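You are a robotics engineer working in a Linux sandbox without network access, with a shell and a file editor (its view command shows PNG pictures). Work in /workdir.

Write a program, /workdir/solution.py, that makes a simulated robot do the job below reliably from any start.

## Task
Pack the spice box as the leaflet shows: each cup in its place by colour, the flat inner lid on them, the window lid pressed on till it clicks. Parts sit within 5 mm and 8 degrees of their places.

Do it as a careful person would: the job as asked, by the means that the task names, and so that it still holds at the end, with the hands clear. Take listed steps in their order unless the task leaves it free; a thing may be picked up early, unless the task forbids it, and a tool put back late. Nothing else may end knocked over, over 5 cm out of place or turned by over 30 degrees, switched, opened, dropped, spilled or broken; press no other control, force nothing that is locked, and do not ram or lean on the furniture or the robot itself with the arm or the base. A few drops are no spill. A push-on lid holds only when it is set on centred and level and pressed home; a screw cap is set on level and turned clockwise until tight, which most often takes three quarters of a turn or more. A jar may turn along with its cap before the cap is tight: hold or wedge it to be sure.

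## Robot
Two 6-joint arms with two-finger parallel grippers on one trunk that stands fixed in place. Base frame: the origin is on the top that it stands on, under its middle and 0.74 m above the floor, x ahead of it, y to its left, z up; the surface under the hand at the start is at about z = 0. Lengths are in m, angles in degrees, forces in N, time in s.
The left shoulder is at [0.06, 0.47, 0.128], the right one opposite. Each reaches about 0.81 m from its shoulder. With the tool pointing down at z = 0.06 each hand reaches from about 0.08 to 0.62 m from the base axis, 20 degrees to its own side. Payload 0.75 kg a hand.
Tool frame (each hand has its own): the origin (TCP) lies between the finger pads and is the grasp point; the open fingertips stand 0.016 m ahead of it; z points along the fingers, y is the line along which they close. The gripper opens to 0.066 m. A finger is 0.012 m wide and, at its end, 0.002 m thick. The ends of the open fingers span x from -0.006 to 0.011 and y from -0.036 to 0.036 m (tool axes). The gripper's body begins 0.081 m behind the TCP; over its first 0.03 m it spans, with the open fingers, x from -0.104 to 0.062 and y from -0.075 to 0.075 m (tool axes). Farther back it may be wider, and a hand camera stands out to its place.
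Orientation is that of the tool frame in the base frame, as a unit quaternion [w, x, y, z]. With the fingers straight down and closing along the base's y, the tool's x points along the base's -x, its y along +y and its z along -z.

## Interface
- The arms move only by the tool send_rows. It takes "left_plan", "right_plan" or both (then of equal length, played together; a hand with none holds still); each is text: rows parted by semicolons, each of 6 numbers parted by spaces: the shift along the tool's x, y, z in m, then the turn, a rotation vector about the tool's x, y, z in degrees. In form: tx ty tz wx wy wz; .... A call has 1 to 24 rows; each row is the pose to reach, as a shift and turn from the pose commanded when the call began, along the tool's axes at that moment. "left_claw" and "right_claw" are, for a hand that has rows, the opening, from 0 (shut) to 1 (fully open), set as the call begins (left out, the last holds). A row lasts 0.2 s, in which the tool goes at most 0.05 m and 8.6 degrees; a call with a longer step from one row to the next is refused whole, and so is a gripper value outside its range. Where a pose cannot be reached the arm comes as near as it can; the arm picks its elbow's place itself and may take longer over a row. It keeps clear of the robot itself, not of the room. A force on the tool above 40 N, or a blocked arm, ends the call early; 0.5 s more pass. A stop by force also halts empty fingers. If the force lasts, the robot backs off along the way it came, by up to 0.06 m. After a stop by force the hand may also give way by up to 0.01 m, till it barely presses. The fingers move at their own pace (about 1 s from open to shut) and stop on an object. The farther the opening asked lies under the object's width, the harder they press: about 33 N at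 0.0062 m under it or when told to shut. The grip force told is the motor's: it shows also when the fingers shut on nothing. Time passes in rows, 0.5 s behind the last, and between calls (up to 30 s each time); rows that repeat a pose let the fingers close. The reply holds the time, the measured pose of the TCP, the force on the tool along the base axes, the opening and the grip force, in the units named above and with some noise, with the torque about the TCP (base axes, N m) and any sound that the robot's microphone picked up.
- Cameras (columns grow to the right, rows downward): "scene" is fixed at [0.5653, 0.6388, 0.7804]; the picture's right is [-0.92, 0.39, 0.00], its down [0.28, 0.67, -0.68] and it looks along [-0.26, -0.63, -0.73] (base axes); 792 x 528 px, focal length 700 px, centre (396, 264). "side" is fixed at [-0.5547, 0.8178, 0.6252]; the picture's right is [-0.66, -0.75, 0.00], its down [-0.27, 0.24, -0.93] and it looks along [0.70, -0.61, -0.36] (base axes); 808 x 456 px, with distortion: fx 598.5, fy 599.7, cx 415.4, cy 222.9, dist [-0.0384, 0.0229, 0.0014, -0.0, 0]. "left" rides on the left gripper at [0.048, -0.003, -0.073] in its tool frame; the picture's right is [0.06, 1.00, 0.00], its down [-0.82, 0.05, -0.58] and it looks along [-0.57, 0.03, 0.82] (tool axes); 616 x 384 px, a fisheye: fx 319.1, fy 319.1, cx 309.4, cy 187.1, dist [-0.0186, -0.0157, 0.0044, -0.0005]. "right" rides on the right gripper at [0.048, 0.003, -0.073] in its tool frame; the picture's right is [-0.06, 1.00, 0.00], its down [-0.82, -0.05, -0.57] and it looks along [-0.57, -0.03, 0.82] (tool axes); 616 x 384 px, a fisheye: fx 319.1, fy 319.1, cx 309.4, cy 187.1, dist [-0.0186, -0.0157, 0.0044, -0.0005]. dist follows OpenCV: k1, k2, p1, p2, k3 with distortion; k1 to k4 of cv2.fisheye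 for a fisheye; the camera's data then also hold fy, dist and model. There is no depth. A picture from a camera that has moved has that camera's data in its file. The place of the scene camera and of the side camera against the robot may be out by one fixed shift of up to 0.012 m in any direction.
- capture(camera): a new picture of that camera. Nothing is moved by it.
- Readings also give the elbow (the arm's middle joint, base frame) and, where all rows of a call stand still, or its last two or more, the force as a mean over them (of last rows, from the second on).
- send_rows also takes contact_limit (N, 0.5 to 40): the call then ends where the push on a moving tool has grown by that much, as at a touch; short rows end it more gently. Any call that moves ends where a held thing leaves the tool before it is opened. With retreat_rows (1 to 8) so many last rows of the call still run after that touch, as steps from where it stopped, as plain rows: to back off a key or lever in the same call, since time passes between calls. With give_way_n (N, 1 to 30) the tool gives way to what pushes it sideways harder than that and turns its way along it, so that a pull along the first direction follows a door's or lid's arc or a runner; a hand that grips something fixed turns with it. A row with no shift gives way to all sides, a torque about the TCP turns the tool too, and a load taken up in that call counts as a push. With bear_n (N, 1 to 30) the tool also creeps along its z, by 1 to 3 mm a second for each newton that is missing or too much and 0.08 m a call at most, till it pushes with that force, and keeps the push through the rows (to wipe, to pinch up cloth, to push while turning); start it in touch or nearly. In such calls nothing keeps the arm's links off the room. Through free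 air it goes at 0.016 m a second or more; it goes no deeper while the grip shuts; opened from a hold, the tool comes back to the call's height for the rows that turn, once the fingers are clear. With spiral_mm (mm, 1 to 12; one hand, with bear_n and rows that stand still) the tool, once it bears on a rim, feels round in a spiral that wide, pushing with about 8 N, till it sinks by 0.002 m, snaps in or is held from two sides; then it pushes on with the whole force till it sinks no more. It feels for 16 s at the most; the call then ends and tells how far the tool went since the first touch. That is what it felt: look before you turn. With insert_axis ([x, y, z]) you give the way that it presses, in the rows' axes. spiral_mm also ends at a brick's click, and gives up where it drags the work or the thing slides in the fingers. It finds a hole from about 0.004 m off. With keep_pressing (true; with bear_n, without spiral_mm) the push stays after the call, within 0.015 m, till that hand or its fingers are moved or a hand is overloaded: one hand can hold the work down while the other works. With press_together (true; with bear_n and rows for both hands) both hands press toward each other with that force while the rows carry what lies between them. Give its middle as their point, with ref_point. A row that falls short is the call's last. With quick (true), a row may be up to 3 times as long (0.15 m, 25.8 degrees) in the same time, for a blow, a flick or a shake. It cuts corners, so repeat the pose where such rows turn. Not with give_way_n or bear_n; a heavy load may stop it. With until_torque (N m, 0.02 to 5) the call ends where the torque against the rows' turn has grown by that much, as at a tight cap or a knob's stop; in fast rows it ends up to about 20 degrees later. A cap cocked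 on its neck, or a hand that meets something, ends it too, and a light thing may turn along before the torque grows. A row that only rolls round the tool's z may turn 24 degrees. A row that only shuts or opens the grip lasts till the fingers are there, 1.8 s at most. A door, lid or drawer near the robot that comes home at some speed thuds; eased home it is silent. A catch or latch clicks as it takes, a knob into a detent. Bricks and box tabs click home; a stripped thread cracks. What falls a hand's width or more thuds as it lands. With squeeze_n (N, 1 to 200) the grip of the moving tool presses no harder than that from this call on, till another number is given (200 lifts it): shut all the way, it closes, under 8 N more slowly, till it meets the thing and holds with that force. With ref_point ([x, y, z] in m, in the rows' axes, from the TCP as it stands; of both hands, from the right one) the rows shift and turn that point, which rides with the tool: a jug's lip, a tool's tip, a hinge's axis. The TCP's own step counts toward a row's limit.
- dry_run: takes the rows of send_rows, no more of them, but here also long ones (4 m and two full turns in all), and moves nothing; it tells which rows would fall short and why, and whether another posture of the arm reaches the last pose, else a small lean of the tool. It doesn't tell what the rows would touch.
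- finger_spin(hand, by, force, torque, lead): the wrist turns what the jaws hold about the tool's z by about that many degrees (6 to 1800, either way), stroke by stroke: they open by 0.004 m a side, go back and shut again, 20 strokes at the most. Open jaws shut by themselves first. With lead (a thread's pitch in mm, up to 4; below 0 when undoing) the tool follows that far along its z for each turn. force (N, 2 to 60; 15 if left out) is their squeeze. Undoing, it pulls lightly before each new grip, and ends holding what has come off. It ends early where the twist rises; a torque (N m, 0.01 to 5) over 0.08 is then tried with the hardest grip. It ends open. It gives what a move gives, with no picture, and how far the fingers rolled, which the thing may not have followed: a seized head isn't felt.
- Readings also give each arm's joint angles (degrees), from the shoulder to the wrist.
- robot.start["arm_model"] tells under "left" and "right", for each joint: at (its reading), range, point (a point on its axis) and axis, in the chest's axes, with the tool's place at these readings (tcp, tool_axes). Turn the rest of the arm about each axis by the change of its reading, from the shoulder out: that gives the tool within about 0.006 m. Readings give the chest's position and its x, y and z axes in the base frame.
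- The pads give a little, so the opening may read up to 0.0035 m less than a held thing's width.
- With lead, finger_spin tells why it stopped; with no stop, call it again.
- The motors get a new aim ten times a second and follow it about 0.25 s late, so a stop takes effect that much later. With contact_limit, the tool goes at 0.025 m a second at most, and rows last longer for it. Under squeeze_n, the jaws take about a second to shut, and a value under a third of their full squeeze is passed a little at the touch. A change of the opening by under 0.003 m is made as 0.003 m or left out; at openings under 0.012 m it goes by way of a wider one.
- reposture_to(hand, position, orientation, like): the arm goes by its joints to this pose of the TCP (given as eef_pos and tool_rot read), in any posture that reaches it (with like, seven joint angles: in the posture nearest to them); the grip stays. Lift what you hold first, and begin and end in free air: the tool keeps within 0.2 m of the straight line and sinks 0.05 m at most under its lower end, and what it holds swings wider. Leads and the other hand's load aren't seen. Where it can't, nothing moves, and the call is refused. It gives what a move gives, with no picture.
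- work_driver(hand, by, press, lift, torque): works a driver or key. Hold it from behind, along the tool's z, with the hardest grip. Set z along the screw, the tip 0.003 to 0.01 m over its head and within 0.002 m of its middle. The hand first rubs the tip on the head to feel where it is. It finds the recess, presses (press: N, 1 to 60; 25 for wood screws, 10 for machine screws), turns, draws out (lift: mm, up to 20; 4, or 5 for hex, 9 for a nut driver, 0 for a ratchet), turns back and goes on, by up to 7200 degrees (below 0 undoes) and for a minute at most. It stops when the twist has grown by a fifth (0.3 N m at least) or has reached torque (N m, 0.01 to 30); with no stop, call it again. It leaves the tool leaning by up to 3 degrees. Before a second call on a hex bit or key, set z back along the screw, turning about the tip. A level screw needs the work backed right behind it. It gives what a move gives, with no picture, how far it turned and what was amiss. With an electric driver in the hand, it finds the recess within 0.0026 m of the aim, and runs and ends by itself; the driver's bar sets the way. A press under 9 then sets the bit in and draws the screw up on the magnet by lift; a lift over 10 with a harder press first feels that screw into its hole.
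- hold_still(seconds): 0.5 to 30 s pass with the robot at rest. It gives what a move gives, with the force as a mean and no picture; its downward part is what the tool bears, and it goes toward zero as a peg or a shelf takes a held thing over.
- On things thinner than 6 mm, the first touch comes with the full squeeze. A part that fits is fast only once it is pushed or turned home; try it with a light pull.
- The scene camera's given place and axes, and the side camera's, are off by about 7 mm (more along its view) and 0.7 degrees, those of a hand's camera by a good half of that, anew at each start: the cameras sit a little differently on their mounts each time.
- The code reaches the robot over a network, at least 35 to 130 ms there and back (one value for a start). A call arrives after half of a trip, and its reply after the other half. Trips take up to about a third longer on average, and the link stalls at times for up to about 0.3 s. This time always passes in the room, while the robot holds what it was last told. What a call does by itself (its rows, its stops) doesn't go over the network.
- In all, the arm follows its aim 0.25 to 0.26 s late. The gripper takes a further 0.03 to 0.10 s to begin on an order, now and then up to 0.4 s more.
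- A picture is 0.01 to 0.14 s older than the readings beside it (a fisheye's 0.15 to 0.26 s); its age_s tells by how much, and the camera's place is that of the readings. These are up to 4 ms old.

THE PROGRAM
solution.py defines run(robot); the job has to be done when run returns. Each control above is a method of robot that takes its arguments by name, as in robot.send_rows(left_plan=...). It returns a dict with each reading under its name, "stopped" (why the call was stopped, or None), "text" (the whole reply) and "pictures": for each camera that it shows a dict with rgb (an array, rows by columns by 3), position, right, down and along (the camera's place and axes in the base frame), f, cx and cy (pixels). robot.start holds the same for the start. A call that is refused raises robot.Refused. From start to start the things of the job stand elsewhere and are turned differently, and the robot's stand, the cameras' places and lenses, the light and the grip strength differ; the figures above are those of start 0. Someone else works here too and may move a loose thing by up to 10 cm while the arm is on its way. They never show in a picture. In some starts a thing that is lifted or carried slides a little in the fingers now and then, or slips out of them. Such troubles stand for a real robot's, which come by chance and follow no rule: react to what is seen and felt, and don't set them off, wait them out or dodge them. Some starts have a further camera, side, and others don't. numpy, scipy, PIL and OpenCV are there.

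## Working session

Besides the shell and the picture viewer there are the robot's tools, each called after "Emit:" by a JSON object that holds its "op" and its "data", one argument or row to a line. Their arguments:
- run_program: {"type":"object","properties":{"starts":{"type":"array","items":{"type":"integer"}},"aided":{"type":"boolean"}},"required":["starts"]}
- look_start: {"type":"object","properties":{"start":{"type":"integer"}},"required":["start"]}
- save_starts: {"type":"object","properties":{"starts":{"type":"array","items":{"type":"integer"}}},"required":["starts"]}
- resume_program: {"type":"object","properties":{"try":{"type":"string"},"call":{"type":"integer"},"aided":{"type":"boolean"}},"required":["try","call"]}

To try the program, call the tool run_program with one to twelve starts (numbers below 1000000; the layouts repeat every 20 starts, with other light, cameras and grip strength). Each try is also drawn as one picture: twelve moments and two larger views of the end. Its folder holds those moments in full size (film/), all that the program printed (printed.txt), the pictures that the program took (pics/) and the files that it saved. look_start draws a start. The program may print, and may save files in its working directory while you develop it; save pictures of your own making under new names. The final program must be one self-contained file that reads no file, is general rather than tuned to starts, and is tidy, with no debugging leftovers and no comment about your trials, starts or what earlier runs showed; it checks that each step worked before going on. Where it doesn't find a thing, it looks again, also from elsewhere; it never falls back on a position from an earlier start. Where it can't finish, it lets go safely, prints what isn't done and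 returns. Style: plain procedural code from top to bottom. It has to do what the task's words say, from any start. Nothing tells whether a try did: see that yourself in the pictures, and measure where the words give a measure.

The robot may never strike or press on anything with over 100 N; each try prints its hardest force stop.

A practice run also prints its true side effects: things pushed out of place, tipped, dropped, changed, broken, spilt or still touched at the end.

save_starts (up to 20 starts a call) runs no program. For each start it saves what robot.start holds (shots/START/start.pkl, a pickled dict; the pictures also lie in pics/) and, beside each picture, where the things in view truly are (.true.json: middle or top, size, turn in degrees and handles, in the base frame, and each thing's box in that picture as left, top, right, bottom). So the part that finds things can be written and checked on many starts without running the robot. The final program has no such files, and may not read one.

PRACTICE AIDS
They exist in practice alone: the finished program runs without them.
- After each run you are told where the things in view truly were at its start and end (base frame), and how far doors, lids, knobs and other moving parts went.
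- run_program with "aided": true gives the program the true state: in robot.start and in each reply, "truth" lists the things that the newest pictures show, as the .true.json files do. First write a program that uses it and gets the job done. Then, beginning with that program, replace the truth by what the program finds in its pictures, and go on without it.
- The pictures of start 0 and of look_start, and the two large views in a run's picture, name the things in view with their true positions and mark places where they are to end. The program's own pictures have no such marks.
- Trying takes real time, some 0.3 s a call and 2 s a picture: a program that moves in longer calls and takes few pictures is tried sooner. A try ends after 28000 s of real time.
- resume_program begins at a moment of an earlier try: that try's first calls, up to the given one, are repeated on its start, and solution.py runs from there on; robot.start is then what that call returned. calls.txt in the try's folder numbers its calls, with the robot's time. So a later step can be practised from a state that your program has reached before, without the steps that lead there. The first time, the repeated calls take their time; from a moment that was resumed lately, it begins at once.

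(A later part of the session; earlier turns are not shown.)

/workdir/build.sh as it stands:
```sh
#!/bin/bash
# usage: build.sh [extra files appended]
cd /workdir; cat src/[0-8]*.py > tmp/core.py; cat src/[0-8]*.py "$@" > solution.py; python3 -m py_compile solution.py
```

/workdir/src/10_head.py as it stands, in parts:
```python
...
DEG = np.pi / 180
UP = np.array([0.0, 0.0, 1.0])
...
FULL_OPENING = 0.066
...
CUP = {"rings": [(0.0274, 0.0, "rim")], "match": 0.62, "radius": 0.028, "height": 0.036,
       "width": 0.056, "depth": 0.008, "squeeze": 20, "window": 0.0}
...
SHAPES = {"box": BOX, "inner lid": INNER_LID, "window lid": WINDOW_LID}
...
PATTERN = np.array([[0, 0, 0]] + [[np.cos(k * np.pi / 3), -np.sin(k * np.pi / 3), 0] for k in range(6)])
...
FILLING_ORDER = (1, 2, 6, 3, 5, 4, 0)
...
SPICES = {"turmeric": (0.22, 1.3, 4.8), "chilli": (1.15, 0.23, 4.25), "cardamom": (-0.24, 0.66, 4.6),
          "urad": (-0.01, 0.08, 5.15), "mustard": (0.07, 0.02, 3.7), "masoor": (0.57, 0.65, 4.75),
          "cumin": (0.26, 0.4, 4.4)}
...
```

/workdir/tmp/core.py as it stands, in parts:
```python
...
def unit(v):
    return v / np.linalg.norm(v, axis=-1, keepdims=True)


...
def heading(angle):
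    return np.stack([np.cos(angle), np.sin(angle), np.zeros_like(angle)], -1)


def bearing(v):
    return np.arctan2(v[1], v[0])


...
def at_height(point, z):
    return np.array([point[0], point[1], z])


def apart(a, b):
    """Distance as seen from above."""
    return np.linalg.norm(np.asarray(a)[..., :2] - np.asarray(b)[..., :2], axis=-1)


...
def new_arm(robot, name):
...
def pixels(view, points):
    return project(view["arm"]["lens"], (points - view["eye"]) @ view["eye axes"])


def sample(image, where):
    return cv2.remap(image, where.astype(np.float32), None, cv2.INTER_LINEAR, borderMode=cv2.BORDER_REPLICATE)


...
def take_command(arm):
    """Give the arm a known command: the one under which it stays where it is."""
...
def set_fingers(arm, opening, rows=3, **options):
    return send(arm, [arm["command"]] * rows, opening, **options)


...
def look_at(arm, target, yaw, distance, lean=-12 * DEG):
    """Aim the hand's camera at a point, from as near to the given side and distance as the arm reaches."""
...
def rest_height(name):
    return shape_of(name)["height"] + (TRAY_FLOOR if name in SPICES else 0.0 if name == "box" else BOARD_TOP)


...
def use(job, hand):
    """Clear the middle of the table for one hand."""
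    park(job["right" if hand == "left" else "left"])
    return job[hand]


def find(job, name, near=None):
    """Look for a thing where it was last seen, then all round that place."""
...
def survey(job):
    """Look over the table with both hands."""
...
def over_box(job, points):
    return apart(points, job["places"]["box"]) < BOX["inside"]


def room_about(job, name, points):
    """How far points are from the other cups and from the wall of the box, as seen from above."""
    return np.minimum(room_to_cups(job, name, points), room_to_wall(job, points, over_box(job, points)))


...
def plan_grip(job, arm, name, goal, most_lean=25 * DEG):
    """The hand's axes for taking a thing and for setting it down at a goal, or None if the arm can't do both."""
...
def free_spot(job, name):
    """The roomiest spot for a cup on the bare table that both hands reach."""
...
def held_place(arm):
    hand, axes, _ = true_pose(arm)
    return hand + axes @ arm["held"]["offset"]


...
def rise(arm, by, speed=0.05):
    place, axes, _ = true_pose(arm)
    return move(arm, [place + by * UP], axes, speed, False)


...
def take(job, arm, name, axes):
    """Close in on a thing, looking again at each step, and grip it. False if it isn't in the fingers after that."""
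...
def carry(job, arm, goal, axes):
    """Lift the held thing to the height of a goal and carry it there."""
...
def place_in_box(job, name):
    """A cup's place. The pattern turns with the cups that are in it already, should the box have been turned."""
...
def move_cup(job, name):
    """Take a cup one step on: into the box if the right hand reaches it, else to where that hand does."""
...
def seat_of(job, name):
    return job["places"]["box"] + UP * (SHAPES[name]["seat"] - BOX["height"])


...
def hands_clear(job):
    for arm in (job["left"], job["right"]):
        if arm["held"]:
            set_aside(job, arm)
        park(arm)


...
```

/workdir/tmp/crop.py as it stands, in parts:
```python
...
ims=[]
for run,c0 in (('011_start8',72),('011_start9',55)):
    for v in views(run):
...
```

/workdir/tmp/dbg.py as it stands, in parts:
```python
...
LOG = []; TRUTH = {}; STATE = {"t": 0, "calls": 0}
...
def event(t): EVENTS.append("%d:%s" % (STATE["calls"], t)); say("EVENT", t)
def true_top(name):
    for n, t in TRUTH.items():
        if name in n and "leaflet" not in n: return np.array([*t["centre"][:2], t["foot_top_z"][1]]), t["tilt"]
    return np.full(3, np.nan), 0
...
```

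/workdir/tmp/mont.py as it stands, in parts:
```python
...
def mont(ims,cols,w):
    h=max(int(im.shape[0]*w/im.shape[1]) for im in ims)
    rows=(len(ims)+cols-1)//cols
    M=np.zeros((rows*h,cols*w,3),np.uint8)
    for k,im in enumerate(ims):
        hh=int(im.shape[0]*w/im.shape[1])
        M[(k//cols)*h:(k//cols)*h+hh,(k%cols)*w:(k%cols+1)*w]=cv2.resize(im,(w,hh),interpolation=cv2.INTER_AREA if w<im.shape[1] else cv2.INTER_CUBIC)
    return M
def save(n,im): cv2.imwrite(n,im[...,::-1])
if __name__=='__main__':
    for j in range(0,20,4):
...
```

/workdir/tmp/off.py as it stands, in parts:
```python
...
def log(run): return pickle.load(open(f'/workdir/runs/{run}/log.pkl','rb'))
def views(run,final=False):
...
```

View /workdir/tmp/l.png

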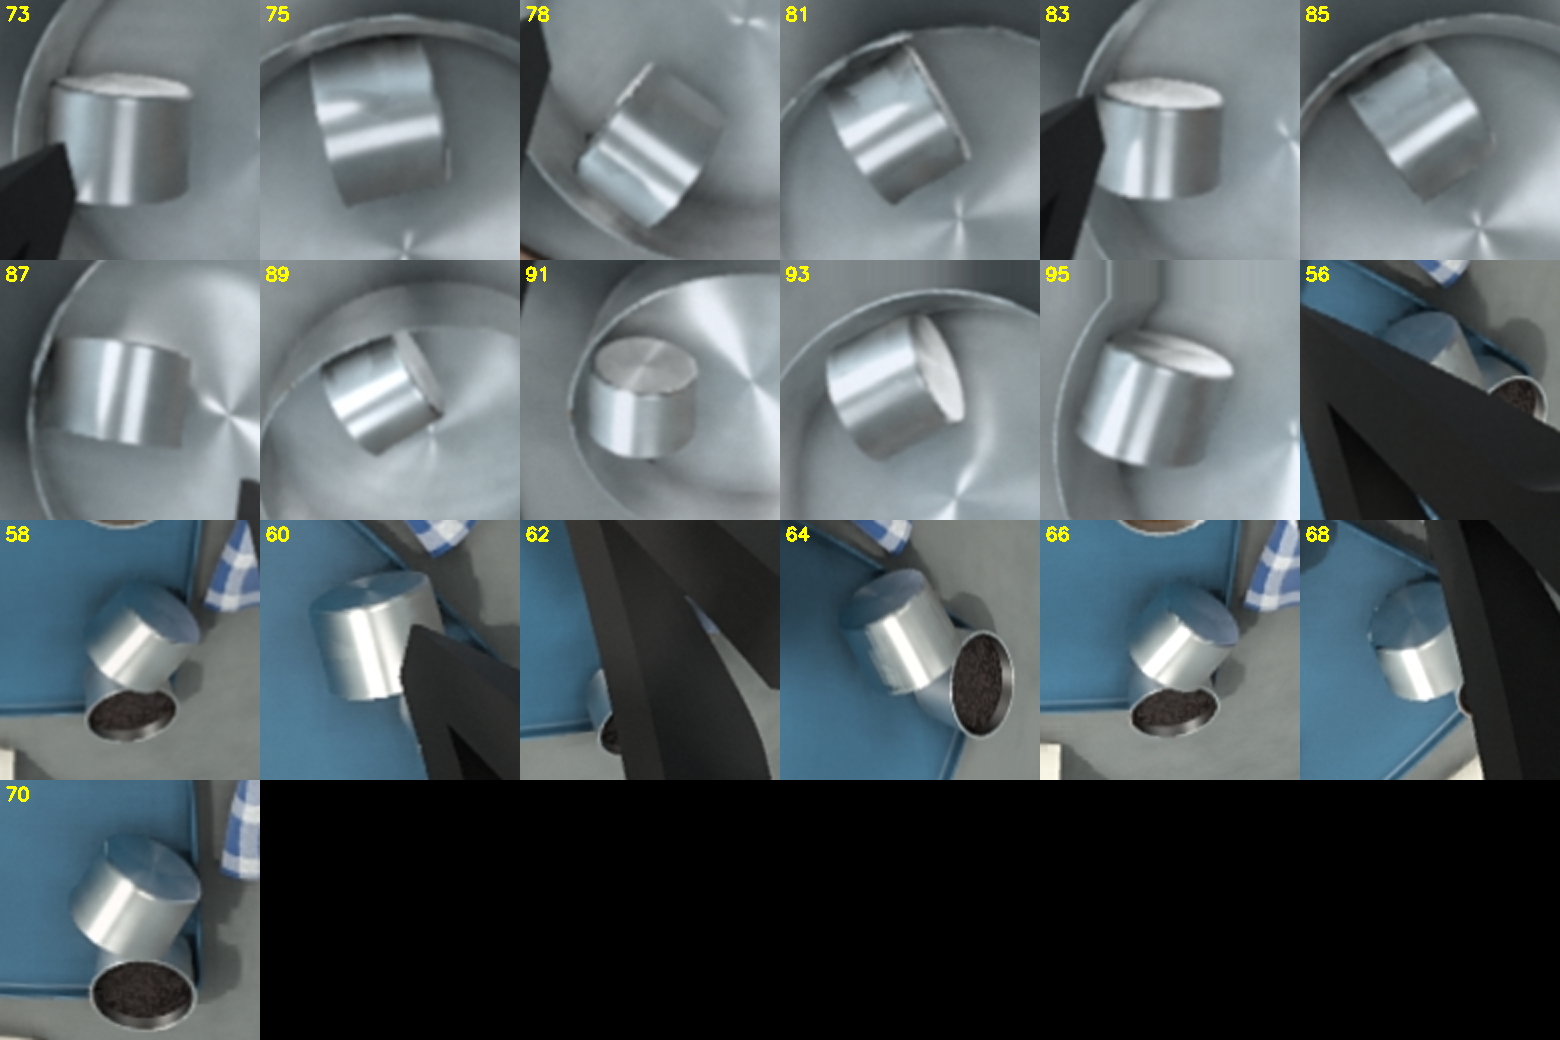

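```bash
cd /workdir/tmp; cat > tip.py <<'E'
from off import *
import time
CUP["edges"]=[(0.028,0.0,1),(0.026,-0.036,-1)]
def edge_field(view, blur):
    """At each pixel, the direction of the edges round it, as a complex number of twice their angle."""
    image = np.sqrt(view["rgb"])
    field = np.mean((cv2.Sobel(image, -1, 1, 0) + 1j * cv2.Sobel(image, -1, 0, 1)) ** 2, 2) / 64
    size = np.abs(field)
    field = field * view["clear"] / (np.sqrt(size*cv2.GaussianBlur(size,(0,0),2.5)) + 0.01)
    return cv2.GaussianBlur(np.dstack([field.real, field.imag, view["clear"]]).astype(np.float32), (0, 0), blur)

def outline_score(views, fields, shape, tops, axes, n=12):
    across = unit(np.cross(axes, [0.01,0.02,1]))
    angles = np.linspace(0, 2*np.pi, n, endpoint=False)
    total=sight=0
    A=axes[:,None]
    out = (across[:,None]*np.cos(angles)[:,None] + np.cross(axes,across)[:,None]*np.sin(angles)[:,None]).astype(np.float32)
    along = np.cross(A,out)
    for view, field in zip(views, fields):
        P=[];T=[];W=[]
        for r,z,s in shape["edges"]:
            p = tops[:,None] + A*z + out*r
            e = view["eye"]-p
            P.append(p);T.append(along);W.append(((e*A).sum(-1)*s>0)|((e*out).sum(-1)>0))
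        if SIL:
            e=view["eye"]-tops; e=e-axes*(e*axes).sum(1,keepdims=True); d=np.linalg.norm(e,axis=1,keepdims=True)+1e-9; c=np.minimum(.027/d,1)
            for sg in(-1,1):
                o=(e/d*c+sg*np.cross(axes,e/d)*np.sqrt(1-c*c))[:,None]; u=((np.arange(n//4)+.5)/(n//4))[:,None]
                P.append(tops[:,None]+o*(.028-.002*u)-A*.036*u); T.append(A+0*u); W.append((c<.7)&(u.T>0))
        P,T,W=(np.concatenate(x,1) for x in(P,T,W))
        w=pixels(view,P); t=pixels(view,P+1e-3*T)-w; t=t[...,0]+1j*t[...,1]; t=t*t/(np.abs(t)**2+1e-9)
        f=sample(field,w)
        total=total-((f[...,0]*t.real+f[...,1]*t.imag)*W).mean(1); sight=sight+(f[...,2]*W).mean(1)
    return total/(sight+0.1*len(views))
SIL=1
def search(views,shape,near,span,others):
    rng=np.random.default_rng(0)
    k=np.arange(1,N+1); 
    tilt=np.minimum(rng.uniform(0,130,N),90)*DEG
    axes=heading(rng.uniform(0,2*np.pi,N))*np.sin(tilt)[:,None]+UP*np.cos(tilt)[:,None]
    mid=near+rng.uniform(-span,span,(N,3)); mid[:,2]=.003+.027*np.sin(tilt)+.018*np.cos(tilt)+np.maximum(rng.uniform(-.04,.03,N),0)*(tilt<1.4)
    for blur,keep,copies,n in((4,3000,6,12),(3,1500,8,12),(2,500,16,16),(1.5,200,20,24),(1,50,40,32),(1,50,40,32),(.7,20,60,32),(.7,20,1,32)):
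        ok=np.linalg.norm(mid[:,None]-others,axis=2).min(1)>.04; mid,axes=mid[ok],axes[ok]
        F=[edge_field(v,blur) for v in views]
        s=np.concatenate([outline_score(views,F,shape,mid[i:i+2000]+.018*axes[i:i+2000],axes[i:i+2000],n) for i in range(0,len(mid),2000)])
        b=np.argsort(-s)[:keep]; far=apart(mid,mid[b[0]])>.03; good=apart(mid,TR)<.012
        print(blur,s[b[0]].round(3),mid[b[0]].round(4),axes[b[0]].round(2),'2nd',s[far].max().round(3) if far.any() else None,'good',good[b].sum(),'flip',outline_score(views,F,shape,mid[b]-.018*axes[b],-axes[b],n).max().round(3))
        mid,axes=mid[b].repeat(copies,0),axes[b].repeat(copies,0); j=(np.arange(len(mid))%copies>0)[:,None]
        mid=mid+rng.normal(0,.0007*blur,mid.shape)*j; axes=unit(axes+rng.normal(0,.035*blur,mid.shape)*j)
N=100000
if __name__=='__main__':
  for run,c0 in (('011_start8',80),('011_start9',55)):
    V=[v for v in views(run) if v['call']>c0]; T=V[0]['truth']
    TR=np.array(T['chilli powder cup']['centre']); others=np.array([t['centre'] for n,t in T.items() if 'cup' in n and 'chilli' not in n])
    for SIL in(1,0):
        t0=time.time(); search(V,CUP,TR+[.03,-.04,0],.17,others); print(run,TR,time.time()-t0)
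E
python3 tip.py
```

```text
4 0.235 [ 0.3192 -0.1596  0.0307] [-0.18  0.38  0.91] 2nd 0.21 good 217 flip 0.245
3 0.263 [ 0.3229 -0.1616  0.0223] [-0.16  0.02  0.99] 2nd 0.243 good 579 flip 0.269
2 0.32 [ 0.3166 -0.1593  0.0321] [-0.97  0.26  0.01] 2nd 0.283 good 354 flip 0.339
1.5 0.389 [ 0.3177 -0.1564  0.0345] [ 0.98 -0.21  0.06] 2nd 0.304 good 179 flip 0.424
1 0.469 [ 0.3175 -0.162   0.0323] [ 0.97 -0.23  0.08] 2nd 0.354 good 50 flip 0.469
1 0.49 [ 0.3163 -0.162   0.0328] [ 0.98 -0.2   0.05] 2nd None good 50 flip 0.441
0.7 0.527 [ 0.3168 -0.1616  0.0328] [ 0.98 -0.2   0.06] 2nd None good 20 flip 0.43
0.7 0.529 [ 0.3167 -0.162   0.0325] [ 0.98 -0.19  0.06] 2nd None good 20 flip 0.427
011_start8 [ 0.316 -0.157  0.03 ] 7.418148040771484
4 0.362 [ 0.4331 -0.2821  0.0341] [ 0.06 -0.95  0.3 ] 2nd 0.346 good 138 flip 0.359
3 0.41 [ 0.3851 -0.2797  0.0305] [-0.09 -0.98  0.2 ] 2nd 0.397 good 93 flip 0.4
2 0.442 [ 0.3848 -0.2776  0.032 ] [-0.05 -0.97  0.24] 2nd 0.428 good 0 flip 0.437
1.5 0.468 [ 0.3861 -0.2788  0.0298] [-0.08 -0.97  0.22] 2nd 0.445 good 0 flip 0.472
1 0.497 [ 0.3902 -0.279   0.0267] [-0.07 -0.96  0.27] 2nd 0.494 good 0 flip 0.494
1 0.5 [ 0.3871 -0.2782  0.0307] [-0.08 -0.97  0.23] 2nd 0.495 good 0 flip 0.496
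0.7 0.529 [ 0.439  -0.2896  0.0208] [ 0.07  0.88 -0.47] 2nd 0.525 good 0 flip 0.529
0.7 0.53 [ 0.4393 -0.2896  0.0205] [ 0.07  0.89 -0.46] 2nd 0.528 good 0 flip 0.532
011_start8 [ 0.316 -0.157  0.03 ] 5.927506923675537
4 0.235 [0.4909 0.077  0.0354] [-0.83 -0.19  0.53] 2nd 0.223 good 185 flip 0.232
3 0.294 [0.4909 0.0756 0.037 ] [-0.53  0.48  0.69] 2nd 0.259 good 160 flip 0.273
2 0.38 [0.5086 0.0685 0.0268] [-0.79  0.3   0.53] 2nd 0.332 good 15 flip 0.358
1.5 0.436 [0.5086 0.0685 0.0268] [-0.79  0.3   0.53] 2nd 0.411 good 0 flip 0.403
1 0.521 [0.5101 0.0676 0.0271] [-0.8   0.33  0.51] 2nd 0.459 good 0 flip 0.474
1 0.529 [0.5096 0.0675 0.0268] [-0.8   0.32  0.51] 2nd None good 0 flip 0.482
0.7 0.587 [0.5119 0.0663 0.0256] [-0.8   0.31  0.52] 2nd None good 0 flip 0.523
0.7 0.587 [0.5089 0.0676 0.0272] [-0.8   0.31  0.52] 2nd None good 0 flip 0.523
011_start9 [0.331 0.271 0.031] 6.664289474487305
4 0.348 [0.4234 0.1475 0.0341] [0.63 0.12 0.77] 2nd 0.308 good 138 flip 0.343
3 0.405 [0.4195 0.1522 0.0313] [0.72 0.   0.69] 2nd 0.368 good 56 flip 0.407
2 0.491 [0.4196 0.1551 0.034 ] [0.69 0.03 0.72] 2nd 0.465 good 0 flip 0.492
1.5 0.542 [0.4216 0.1675 0.0321] [0.7  0.02 0.71] 2nd 0.492 good 0 flip 0.536
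1 0.568 [0.4275 0.1551 0.0252] [ 0.69 -0.01  0.72] 2nd 0.562 good 0 flip 0.565
1 0.579 [0.4285 0.1562 0.0246] [0.7  0.01 0.71] 2nd 0.537 good 0 flip 0.576
0.7 0.605 [0.4295 0.1573 0.024 ] [0.71 0.06 0.71] 2nd None good 0 flip 0.603
0.7 0.608 [0.431  0.1582 0.0223] [0.71 0.05 0.71] 2nd None good 0 flip 0.605
011_start9 [0.331 0.271 0.031] 5.664121627807617
```

```bash
cd /workdir/tmp; cat > exp_drop.py <<'E'


# ---- experiment: let things fall on rims and photograph how they lie
def sweep(job, name, near):
    event("sweep %s" % name); LOG.append(("sweep", STATE["calls"], name, near, {k: v.copy() for k, v in job["places"].items()}, job["leaflet"]))
    for k, offset in enumerate(np.vstack([PATTERN[0], PATTERN * 0.11])):
        target = at_height(near + offset, rest_height(name))
        target[0] = np.clip(target[0], 0.17, 0.45 if name in SHAPES else 0.4)
        arm = use(job, "left" if target[1] > 0.06 else "right")
        look_at(arm, target, bearing(target - arm["shoulder"]) * (1 - k % 2), 0.26)
    p = at_height(true_top(name)[0], .03)
    arm = use(job, "left" if p[1] > 0.06 else "right")
    for a in (-70, 0, 70): look_at(arm, p, bearing(p - arm["shoulder"]) + a * DEG, 0.2 if name in SPICES else .25)
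    LOG.append(("swept", STATE["calls"]))

def drop(job, arm, name, goal, axes):
    carry(job, arm, goal, axes)
    near = held_place(arm)
    set_fingers(arm, FULL_OPENING); arm["held"] = None
    rise(arm, 0.04)
    look_at(arm, at_height(near, .04), bearing(near - arm["shoulder"]), 0.3)
    p, tilt = true_top(name)
    event("%s t%d z%d d%d" % (name[:3], tilt, p[2] * 1e3, apart(p, near) * 1e3))
    if tilt > 8:
        sweep(job, name, near); job["places"][name] = at_height(true_top(name)[0], .04)
        return True
    job["places"][name] = near
    find(job, name)
    return False

def _run(robot):
    rng = np.random.default_rng(int(abs(robot.start["left_eef_pos"][0]) * 1e5 + robot.start["right_eef_pos"][2] * 1e7))
    job = {"left": new_arm(robot, "left"), "right": new_arm(robot, "right"), "places": {}, "sightings": [], "packed": []}
    take_command(job["left"]); take_command(job["right"]); survey(job)
    good = rng.integers(0, 5)
    if LIDS:
        for name in ["inner lid", "window lid"][::rng.choice([1, -1])]:
            find(job, "window lid", np.array([0.4, -0.42, 0.0])) if "window lid" not in job["places"] else 0
            find(job, name, np.array([0.4, -0.42, 0.0]))
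            for _ in range(3):
                arm = use(job, "right"); plan = plan_grip(job, arm, name, seat_of(job, name))
                if not take(job, arm, name, plan[0]): find(job, name); continue
                goal = job["places"]["box"] + UP * (SHAPES[name]["height"] + 0.035)
                way = at_height(held_place(arm) - goal, 0); d = np.linalg.norm(way)
                if drop(job, arm, name, goal + way / d * rng.uniform(.02, max(.17, d - .1)), plan[1]): break
        return hands_clear(job)
    for n, k in enumerate(FILLING_ORDER):
        name = job["order"][k]
        for _ in range(5):
            if name in job["packed"]: break
            to_box = plan_grip(job, job["right"], name, place_in_box(job, name), 12 * DEG)
            if n < good or (not to_box and rng.random() < .6): move_cup(job, name); continue
            hand = "right" if to_box else "left"
            plan = to_box or plan_grip(job, job["left"], name, free_spot(job, name))
            if not plan: break
            arm = use(job, hand)
            if not take(job, arm, name, plan[0]): find(job, name); continue
            a, b = held_place(arm), (place_in_box(job, name) if to_box else free_spot(job, name))
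            pts = np.linspace(at_height(a, .099), at_height(b, .099), 60)
            if to_box: risky = room_about(job, name, pts) < .026
            else: risky = (room_about(job, name, pts) < .026) | (np.abs(apart(pts[:, None], job["tray"]).min(1) - .05) < .025)
            pts = pts[risky] if risky.any() else pts
            if drop(job, arm, name, pts[rng.integers(len(pts))], plan[1]) or (to_box and over_box(job, job["places"][name])): break
    hands_clear(job)
LIDS = False
E
cd ..; ./build.sh tmp/dbg.py tmp/exp_drop.py
```

```text
(no output)
```

Emit:
{"op": "run_program", "data": {
  "starts": [7,10,11,14,15,16],
  "aided": true
}}

```text
start 7: the program crashed; ended at 157 s after 84 calls; force stops 0; side effects: none; picture: runs/012_start7/film.png
truly, at the start (base frame, m): spice box middle [0.33, -0.061, 0.024], turned -92.0 degrees; turmeric cup middle [0.264, 0.098, 0.022], turned 90.0 degrees; chilli powder cup middle [0.341, 0.241, 0.022], turned 90.0 degrees; cardamom cup middle [0.417, 0.098, 0.022], turned 90.0 degrees; urad dal cup middle [0.264, 0.193, 0.022], turned 90.0 degrees; mustard seed cup middle [0.417, 0.288, 0.022], turned 90.0 degrees; masoor dal cup middle [0.341, 0.145, 0.022], turned 90.0 degrees; cumin cup middle [0.264, 0.288, 0.022], turned 90.0 degrees; flat inner lid middle [0.499, -0.49, 0.016], turned -180.0 degrees; window lid middle [0.334, -0.286, 0.033], turned 88.0 degrees; spice cup tray middle [0.339, 0.193, 0.006], turned -90.0 degrees; lid board middle [0.39, -0.363, 0.004], turned -92.0 degrees; spice box leaflet middle [0.62, 0.04, 0.133], turned -90.0 degrees; blue napkin middle [0.342, 0.469, 0.014], its own corners [[0.364, 0.5, 0.001], [0.417, 0.448, 0.002], [0.39, 0.417, 0.009], [0.25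, 0.551, 0.001]], 33% lying open
truly, at the end (base frame, m): spice box middle [0.33, -0.061, 0.024], turned -92.0 degrees; turmeric cup middle [0.264, 0.098, 0.022], turned 90.0 degrees; chilli powder cup middle [0.306, -0.071, 0.03], turned 65.0 degrees; cardamom cup middle [0.417, 0.098, 0.022], turned 90.0 degrees; urad dal cup middle [0.264, 0.193, 0.022], turned 90.0 degrees; mustard seed cup middle [0.417, 0.288, 0.022], turned 90.0 degrees; masoor dal cup middle [0.341, 0.145, 0.022], turned 90.0 degrees; cumin cup middle [0.264, 0.288, 0.022], turned 90.0 degrees; flat inner lid middle [0.499, -0.49, 0.016], turned -180.0 degrees; window lid middle [0.334, -0.286, 0.033], turned 88.0 degrees; spice cup tray middle [0.339, 0.193, 0.006], turned -90.0 degrees; blue napkin middle [0.342, 0.469, 0.014], its own corners [[0.364, 0.5, 0.001], [0.417, 0.448, 0.002], [0.39, 0.417, 0.009], [0.25, 0.551, 0.001]], 33% lying open; spice box leaflet middle [0.62, 0.04, 0.133], turned -90.0 degrees; lid board middle [0.39, -0.363, 0.004], turned -92.0 degrees
57:nd): the held thing left the tool;; 58:!stand_in_box r; 60:!set_aside r | cpu 24
Traceback (most recent call last):
  File "solution.py", line 1206, in run
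    try: _run(Spy(robot))
         ~~~~^^^^^^^^^^^^
  File "solution.py", line 1262, in _run
    if n < good or (not to_box and rng.random() < .6): move_cup(job, name); continue
                                                       ~~~~~~~~^^^^^^^^^^^
  File "solution.py", line 1194, in g
    r = f(*a, **k)
  File "solution.py", line 1028, in move_cup
    find(job, name)
    ~~~~^^^^^^^^^^^
  File "solution.py", line 1194, in g
    r = f(*a, **k)
  File "solution.py", line 684, in find
    raise RuntimeError("the %s was not found" % name)
RuntimeError: the chilli was not found

start 10: the program ran to its end; ended at 730 s after 441 calls; force stops 0; side effects: none; picture: runs/012_start10/film.png
truly, at the start (base frame, m): spice box middle [0.293, -0.024, 0.024], turned -87.0 degrees; turmeric cup middle [0.22, 0.159, 0.022], turned 86.0 degrees; chilli powder cup middle [0.307, 0.297, 0.022], turned 86.0 degrees; cardamom cup middle [0.384, 0.145, 0.022], turned 102.0 degrees; urad dal cup middle [0.214, 0.248, 0.022], turned 14.0 degrees; mustard seed cup middle [0.386, 0.307, 0.022], turned -102.0 degrees; masoor dal cup middle [0.3, 0.201, 0.022], turned 86.0 degrees; cumin cup middle [0.233, 0.349, 0.022], turned 86.0 degrees; flat inner lid middle [0.451, -0.472, 0.016], turned 161.0 degrees; window lid middle [0.311, -0.259, 0.033], turned 91.0 degrees; spice cup tray middle [0.302, 0.249, 0.006], turned -94.0 degrees; lid board middle [0.37, -0.334, 0.004], turned -89.0 degrees; spice box leaflet middle [0.564, 0.071, 0.133], turned -89.0 degrees; blue napkin middle [0.293, 0.519, 0.014], its own corners [[0.314, 0.549, 0.001], [0.368, 0.497, 0.002], [0.34, 0.467, 0.009], [0.201, 0.601, 0.001]], 33% lying open; folded red t-shirt middle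 [0.112, -0.669, 0.031], turned -89.0 degrees; folded teal t-shirt middle [0.115, -0.665, 0.01], turned -91.0 degrees
truly, at the end (base frame, m): spice box middle [0.293, -0.024, 0.024], turned -87.0 degrees; turmeric cup middle [0.238, -0.02, 0.062], turned 45.0 degrees; chilli powder cup middle [0.296, -0.042, 0.03], turned 49.0 degrees; cardamom cup middle [0.332, 0.13, 0.026], turned 92.0 degrees; urad dal cup middle [0.212, -0.11, 0.03], turned 65.0 degrees; mustard seed cup middle [0.247, -0.023, 0.021], turned -171.0 degrees; masoor dal cup middle [0.274, 0.029, 0.03], turned -114.0 degrees; cumin cup middle [0.14, 0.07, 0.018], turned 46.0 degrees; flat inner lid middle [0.451, -0.472, 0.016], turned 161.0 degrees; window lid middle [0.311, -0.259, 0.033], turned 91.0 degrees; spice cup tray middle [0.302, 0.249, 0.006], turned -94.0 degrees; lid board middle [0.37, -0.334, 0.004], turned -89.0 degrees; blue napkin middle [0.293, 0.519, 0.014], its own corners [[0.314, 0.549, 0.001], [0.368, 0.497, 0.002], [0.34, 0.467, 0.009], [0.201, 0.601, 0.001]], 33% lying open; spice box leaflet middle [0.564, 0.071, 0.133], turned -89.0 degrees
60:chi t87 z63 d65; 60:sweep chilli; 103:car t10 z49 d4; 103:sweep cardamom; 145:cum t0 z76 d12; 184:cum t180 z36 d68; 184:sweep cumin; 246:ura t12 z92 d16; 246:sweep urad; 309:mas t88 z67 d59; 309:sweep masoor; 374:mus t0 z39 d15; 415:tur t70 z104 d25; 415:sweep turmeric | cpu 31

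start 11: the program ran to its end; ended at 607 s after 398 calls; force stops 0; side effects: none; picture: runs/012_start11/film.png
truly, at the start (base frame, m): spice box middle [0.328, -0.072, 0.024], turned -91.0 degrees; turmeric cup middle [0.27, 0.101, 0.022], turned 92.0 degrees; chilli powder cup middle [0.342, 0.246, 0.022], turned 92.0 degrees; cardamom cup middle [0.423, 0.106, 0.022], turned 92.0 degrees; urad dal cup middle [0.267, 0.196, 0.022], turned 92.0 degrees; mustard seed cup middle [0.416, 0.296, 0.022], turned 92.0 degrees; masoor dal cup middle [0.345, 0.15, 0.022], turned 92.0 degrees; cumin cup middle [0.248, 0.28, 0.022], turned -38.0 degrees; flat inner lid middle [0.491, -0.492, 0.016], turned -83.0 degrees; window lid middle [0.309, -0.274, 0.033], turned 179.0 degrees; spice cup tray middle [0.342, 0.198, 0.006], turned -88.0 degrees; spice box leaflet middle [0.624, 0.04, 0.133], turned -89.0 degrees; lid board middle [0.375, -0.365, 0.004], turned -90.0 degrees; blue napkin middle [0.343, 0.469, 0.014], its own corners [[0.364, 0.499, 0.001], [0.418, 0.447, 0.002], [0.39, 0.417, 0.009], [0.251, 0.551, 0.001]], 33% lying open
truly, at the end (base frame, m): spice box middle [0.328, -0.072, 0.024], turned -91.0 degrees; turmeric cup middle [0.284, -0.055, 0.057], turned 51.0 degrees; chilli powder cup middle [0.385, -0.072, 0.021], turned 57.0 degrees; cardamom cup middle [0.357, -0.122, 0.021], turned -13.0 degrees; urad dal cup middle [0.301, -0.121, 0.03], turned 106.0 degrees; mustard seed cup middle [0.27, -0.069, 0.021], turned 72.0 degrees; masoor dal cup middle [0.301, -0.019, 0.021], turned -6.0 degrees; cumin cup middle [0.2, 0.127, 0.025], turned -50.0 degrees; flat inner lid middle [0.491, -0.492, 0.016], turned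 -83.0 degrees; window lid middle [0.309, -0.274, 0.033], turned 179.0 degrees; spice cup tray middle [0.342, 0.198, 0.006], turned -88.0 degrees; lid board middle [0.375, -0.365, 0.004], turned -90.0 degrees; blue napkin middle [0.343, 0.469, 0.014], its own corners [[0.364, 0.499, 0.001], [0.418, 0.447, 0.002], [0.39, 0.417, 0.009], [0.251, 0.551, 0.001]], 33% lying open
27:!take chilli l; 161:cum t18 z54 d3; 161:sweep cumin; 226:ura t87 z62 d36; 226:sweep urad; 294:mas t0 z39 d5; 330:nd): the held thing left the tool;; 335:mus t0 z36 d5; 354:mus t0 z39 d5; 395:tur t0 z75 d1 | cpu 32

start 14: the program ran to its end; ended at 706 s after 439 calls; force stops 0; side effects: none; picture: runs/012_start14/film.png
truly, at the start (base frame, m): spice box middle [0.33, -0.021, 0.024], turned -87.0 degrees; turmeric cup middle [0.267, 0.143, 0.022], turned 94.0 degrees; chilli powder cup middle [0.333, 0.292, 0.022], turned 94.0 degrees; cardamom cup middle [0.434, 0.142, 0.022], turned 97.0 degrees; urad dal cup middle [0.253, 0.26, 0.022], turned -165.0 degrees; mustard seed cup middle [0.418, 0.36, 0.022], turned -127.0 degrees; masoor dal cup middle [0.34, 0.196, 0.022], turned 94.0 degrees; cumin cup middle [0.235, 0.349, 0.022], turned 135.0 degrees; flat inner lid middle [0.473, -0.451, 0.016], turned 178.0 degrees; window lid middle [0.386, -0.241, 0.033], turned 90.0 degrees; spice cup tray middle [0.335, 0.244, 0.006], turned -86.0 degrees; spice box leaflet middle [0.62, 0.09, 0.133], turned -90.0 degrees; blue napkin middle [0.343, 0.519, 0.014], its own corners [[0.364, 0.549, 0.001], [0.418, 0.497, 0.002], [0.39, 0.467, 0.009], [0.251, 0.601, 0.001]], 33% lying open; lid board middle [0.444, -0.317, 0.004], turned -90.0 degrees
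truly, at the end (base frame, m): spice box middle [0.331, -0.021, 0.024], turned -87.0 degrees; turmeric cup middle [0.149, -0.011, 0.027], turned -115.0 degrees; chilli powder cup middle [0.389, -0.021, 0.021], turned 46.0 degrees; cardamom cup middle [0.36, -0.071, 0.021], turned -17.0 degrees; urad dal cup middle [0.195, 0.136, 0.024], turned 180.0 degrees; mustard seed cup middle [0.292, -0.025, 0.03], turned 138.0 degrees; masoor dal cup middle [0.179, -0.035, 0.027], turned -128.0 degrees; cumin cup middle [0.361, 0.029, 0.021], turned 178.0 degrees; flat inner lid middle [0.473, -0.451, 0.016], turned 178.0 degrees; window lid middle [0.386, -0.241, 0.033], turned 90.0 degrees; spice cup tray middle [0.335, 0.244, 0.006], turned -86.0 degrees; lid board middle [0.444, -0.317, 0.004], turned -90.0 degrees; blue napkin middle [0.343, 0.519, 0.014], its own corners [[0.364, 0.549, 0.001], [0.418, 0.497, 0.002], [0.39, 0.467, 0.009], [0.251, 0.601, 0.001]], 33% lying open; spice box leaflet middle [0.62, 0.09, 0.133], turned -90.0 degrees
181:!take urad l; 200:ura t21 z53 d5; 200:sweep urad; 266:mas t87 z67 d31; 266:sweep masoor; 331:mus t0 z36 d53; 350:mus t87 z60 d34; 350:sweep mustard; 393:tur t0 z40 d40; 412:tur t86 z67 d105; 412:sweep turmeric | cpu 32

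start 15: the program ran to its end; ended at 788 s after 481 calls; force stops 0; side effects: none; picture: runs/012_start15/film.png
truly, at the start (base frame, m): spice box middle [0.325, -0.02, 0.024], turned -90.0 degrees; turmeric cup middle [0.262, 0.164, 0.022], turned 91.0 degrees; chilli powder cup middle [0.336, 0.308, 0.022], turned 91.0 degrees; cardamom cup middle [0.415, 0.167, 0.022], turned 91.0 degrees; urad dal cup middle [0.266, 0.238, 0.022], turned 5.0 degrees; mustard seed cup middle [0.411, 0.357, 0.022], turned 91.0 degrees; masoor dal cup middle [0.338, 0.212, 0.022], turned 91.0 degrees; cumin cup middle [0.258, 0.354, 0.022], turned 91.0 degrees; flat inner lid middle [0.492, -0.434, 0.016], turned 87.0 degrees; window lid middle [0.376, -0.27, 0.033], turned 87.0 degrees; spice cup tray middle [0.335, 0.26, 0.006], turned -89.0 degrees; spice box leaflet middle [0.62, 0.084, 0.133], turned -88.0 degrees; lid board middle [0.43, -0.348, 0.004], turned -93.0 degrees; blue napkin middle [0.343, 0.519, 0.014], its own corners [[0.364, 0.549, 0.001], [0.418, 0.497, 0.002], [0.39, 0.467, 0.009], [0.251, 0.601, 0.001]], 33% lying open
truly, at the end (base frame, m): spice box middle [0.325, -0.02, 0.024], turned -90.0 degrees; turmeric cup middle [0.27, -0.003, 0.034], turned 91.0 degrees; chilli powder cup middle [0.316, 0.035, 0.03], turned 51.0 degrees; cardamom cup middle [0.342, -0.061, 0.03], turned -100.0 degrees; urad dal cup middle [0.287, -0.059, 0.03], turned 90.0 degrees; mustard seed cup middle [0.231, 0.108, 0.038], turned 56.0 degrees; masoor dal cup middle [0.251, 0.07, 0.018], turned -55.0 degrees; cumin cup middle [0.35, 0.016, 0.03], turned 60.0 degrees; flat inner lid middle [0.492, -0.434, 0.016], turned 87.0 degrees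; window lid middle [0.376, -0.27, 0.033], turned 87.0 degrees; spice cup tray middle [0.335, 0.26, 0.006], turned -89.0 degrees; lid board middle [0.43, -0.348, 0.004], turned -93.0 degrees; blue napkin middle [0.343, 0.519, 0.014], its own corners [[0.364, 0.549, 0.001], [0.418, 0.497, 0.002], [0.39, 0.467, 0.009], [0.251, 0.601, 0.001]], 33% lying open; spice box leaflet middle [0.62, 0.084, 0.133], turned -88.0 degrees
61:chi t87 z64 d40; 61:sweep chilli; 126:car t87 z59 d51; 126:sweep cardamom; 166:cum t0 z40 d7; 185:cum t0 z40 d7; 225:cum t87 z63 d17; 225:sweep cumin; 288:ura t87 z63 d49; 288:sweep urad; 331:mas t180 z36 d64; 331:sweep masoor; 373:mus t0 z40 d9; 392:mus t73 z78 d9; 392:sweep mustard; 455:tur t54 z75 d26; 455:sweep turmeric | cpu 32

start 16: the program crashed; ended at 503 s after 302 calls; force stops 0; side effects: none; picture: runs/012_start16/film.png
truly, at the start (base frame, m): spice box middle [0.354, -0.07, 0.024], turned 4.0 degrees; turmeric cup middle [0.256, 0.116, 0.022], turned 91.0 degrees; chilli powder cup middle [0.33, 0.26, 0.022], turned 91.0 degrees; cardamom cup middle [0.427, 0.112, 0.022], turned -121.0 degrees; urad dal cup middle [0.254, 0.211, 0.022], turned 91.0 degrees; mustard seed cup middle [0.406, 0.309, 0.022], turned 91.0 degrees; masoor dal cup middle [0.332, 0.164, 0.022], turned 91.0 degrees; cumin cup middle [0.253, 0.306, 0.022], turned 91.0 degrees; flat inner lid middle [0.461, -0.45, 0.016], turned 95.0 degrees; window lid middle [0.324, -0.302, 0.033], turned 95.0 degrees; spice cup tray middle [0.329, 0.212, 0.006], turned -89.0 degrees; lid board middle [0.388, -0.373, 0.004], turned -85.0 degrees; spice box leaflet middle [0.615, 0.058, 0.133], turned -87.0 degrees; blue napkin middle [0.343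, 0.469, 0.014], its own corners [[0.364, 0.499, 0.001], [0.418, 0.447, 0.002], [0.39, 0.417, 0.009], [0.251, 0.551, 0.001]], 33% lying open
truly, at the end (base frame, m): 
39:chi t87 z66 d71; 39:sweep chilli; 82:car t87 z66 d47; 82:sweep cardamom; 146:cum t180 z36 d74; 146:sweep cumin; 210:ura t0 z72 d5; 229:ura t1 z94 d3; 235:!take urad r; 242:!take urad r; 285:mas t0 z40 d211 | cpu 31
Traceback (most recent call last):
  File "solution.py", line 1206, in run
    try: _run(Spy(robot))
         ~~~~^^^^^^^^^^^^
  File "solution.py", line 1273, in _run
    if drop(job, arm, name, pts[rng.integers(len(pts))], plan[1]) or (to_box and over_box(job, job["places"][name])): break
       ~~~~^^^^^^^^^^^^^^^^^^^^^^^^^^^^^^^^^^^^^^^^^^^^^^^^^^^^^^
  File "solution.py", line 1238, in drop
    find(job, name)
    ~~~~^^^^^^^^^^^
  File "solution.py", line 1194, in g
    r = f(*a, **k)
  File "solution.py", line 684, in find
    raise RuntimeError("the %s was not found" % name)
RuntimeError: the masoor was not found
```

```bash
cd /workdir/tmp
cat > tipdata.py <<'E'
from off import *
D=[]
def add(run,name,near,places,V,close):
    T=V[-1]['truth'] if not close else close[-1]['truth']; t=[t for n,t in T.items() if name in n][0]
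    others=np.array([u['centre'] for n,u in T.items() if n.endswith('cup') and name not in n])
    for v in V+close: v.pop('rgb'); v.pop('steel'); v['clear']=v['clear'].astype(np.uint8)
    D.append(dict(run=run,name=name,near=near,places=places,V=V,close=close,c=np.array(t['centre']),tilt=t['tilt'],yaw=t['yaw'],others=others))
for s in (10,11,14,15,16):
    run=f'012_start{s}'; L=log(run); V=views(run)
    for a,b in zip([e for e in L if e[0]=='sweep'],[e for e in L if e[0]=='swept']):
        W=[v for v in V if a[1]<v['call']<=b[1]]; add(run,a[2],a[3],a[4],W[:8],W[8:])
for run,near in (('011_start8',[.34,-.107,.04]),('011_start9',[.183,.2,.04]),('012_start7',[.35,-.06,.04])):
    add(run,'chilli',np.array(near),None,views(run)[-8:],[])
pickle.dump(D,open('tips.pkl','wb'))
ims=[]
for i,d in enumerate(D):
    for v in d['close'][::2]:
        p=pixels(v,d['c']); im=cv2.resize(cv2.getRectSubPix(v['raw'],(190,190),tuple(map(float,p))),None,fx=1,fy=1); cv2.putText(im,'%d %d'%(i,d['tilt']),(3,14),0,.5,(255,0,0),2); ims.append(im)
save('l.png',mont(ims,8,190))
E
python3 tipdata.py
```

```text
(no output)
```

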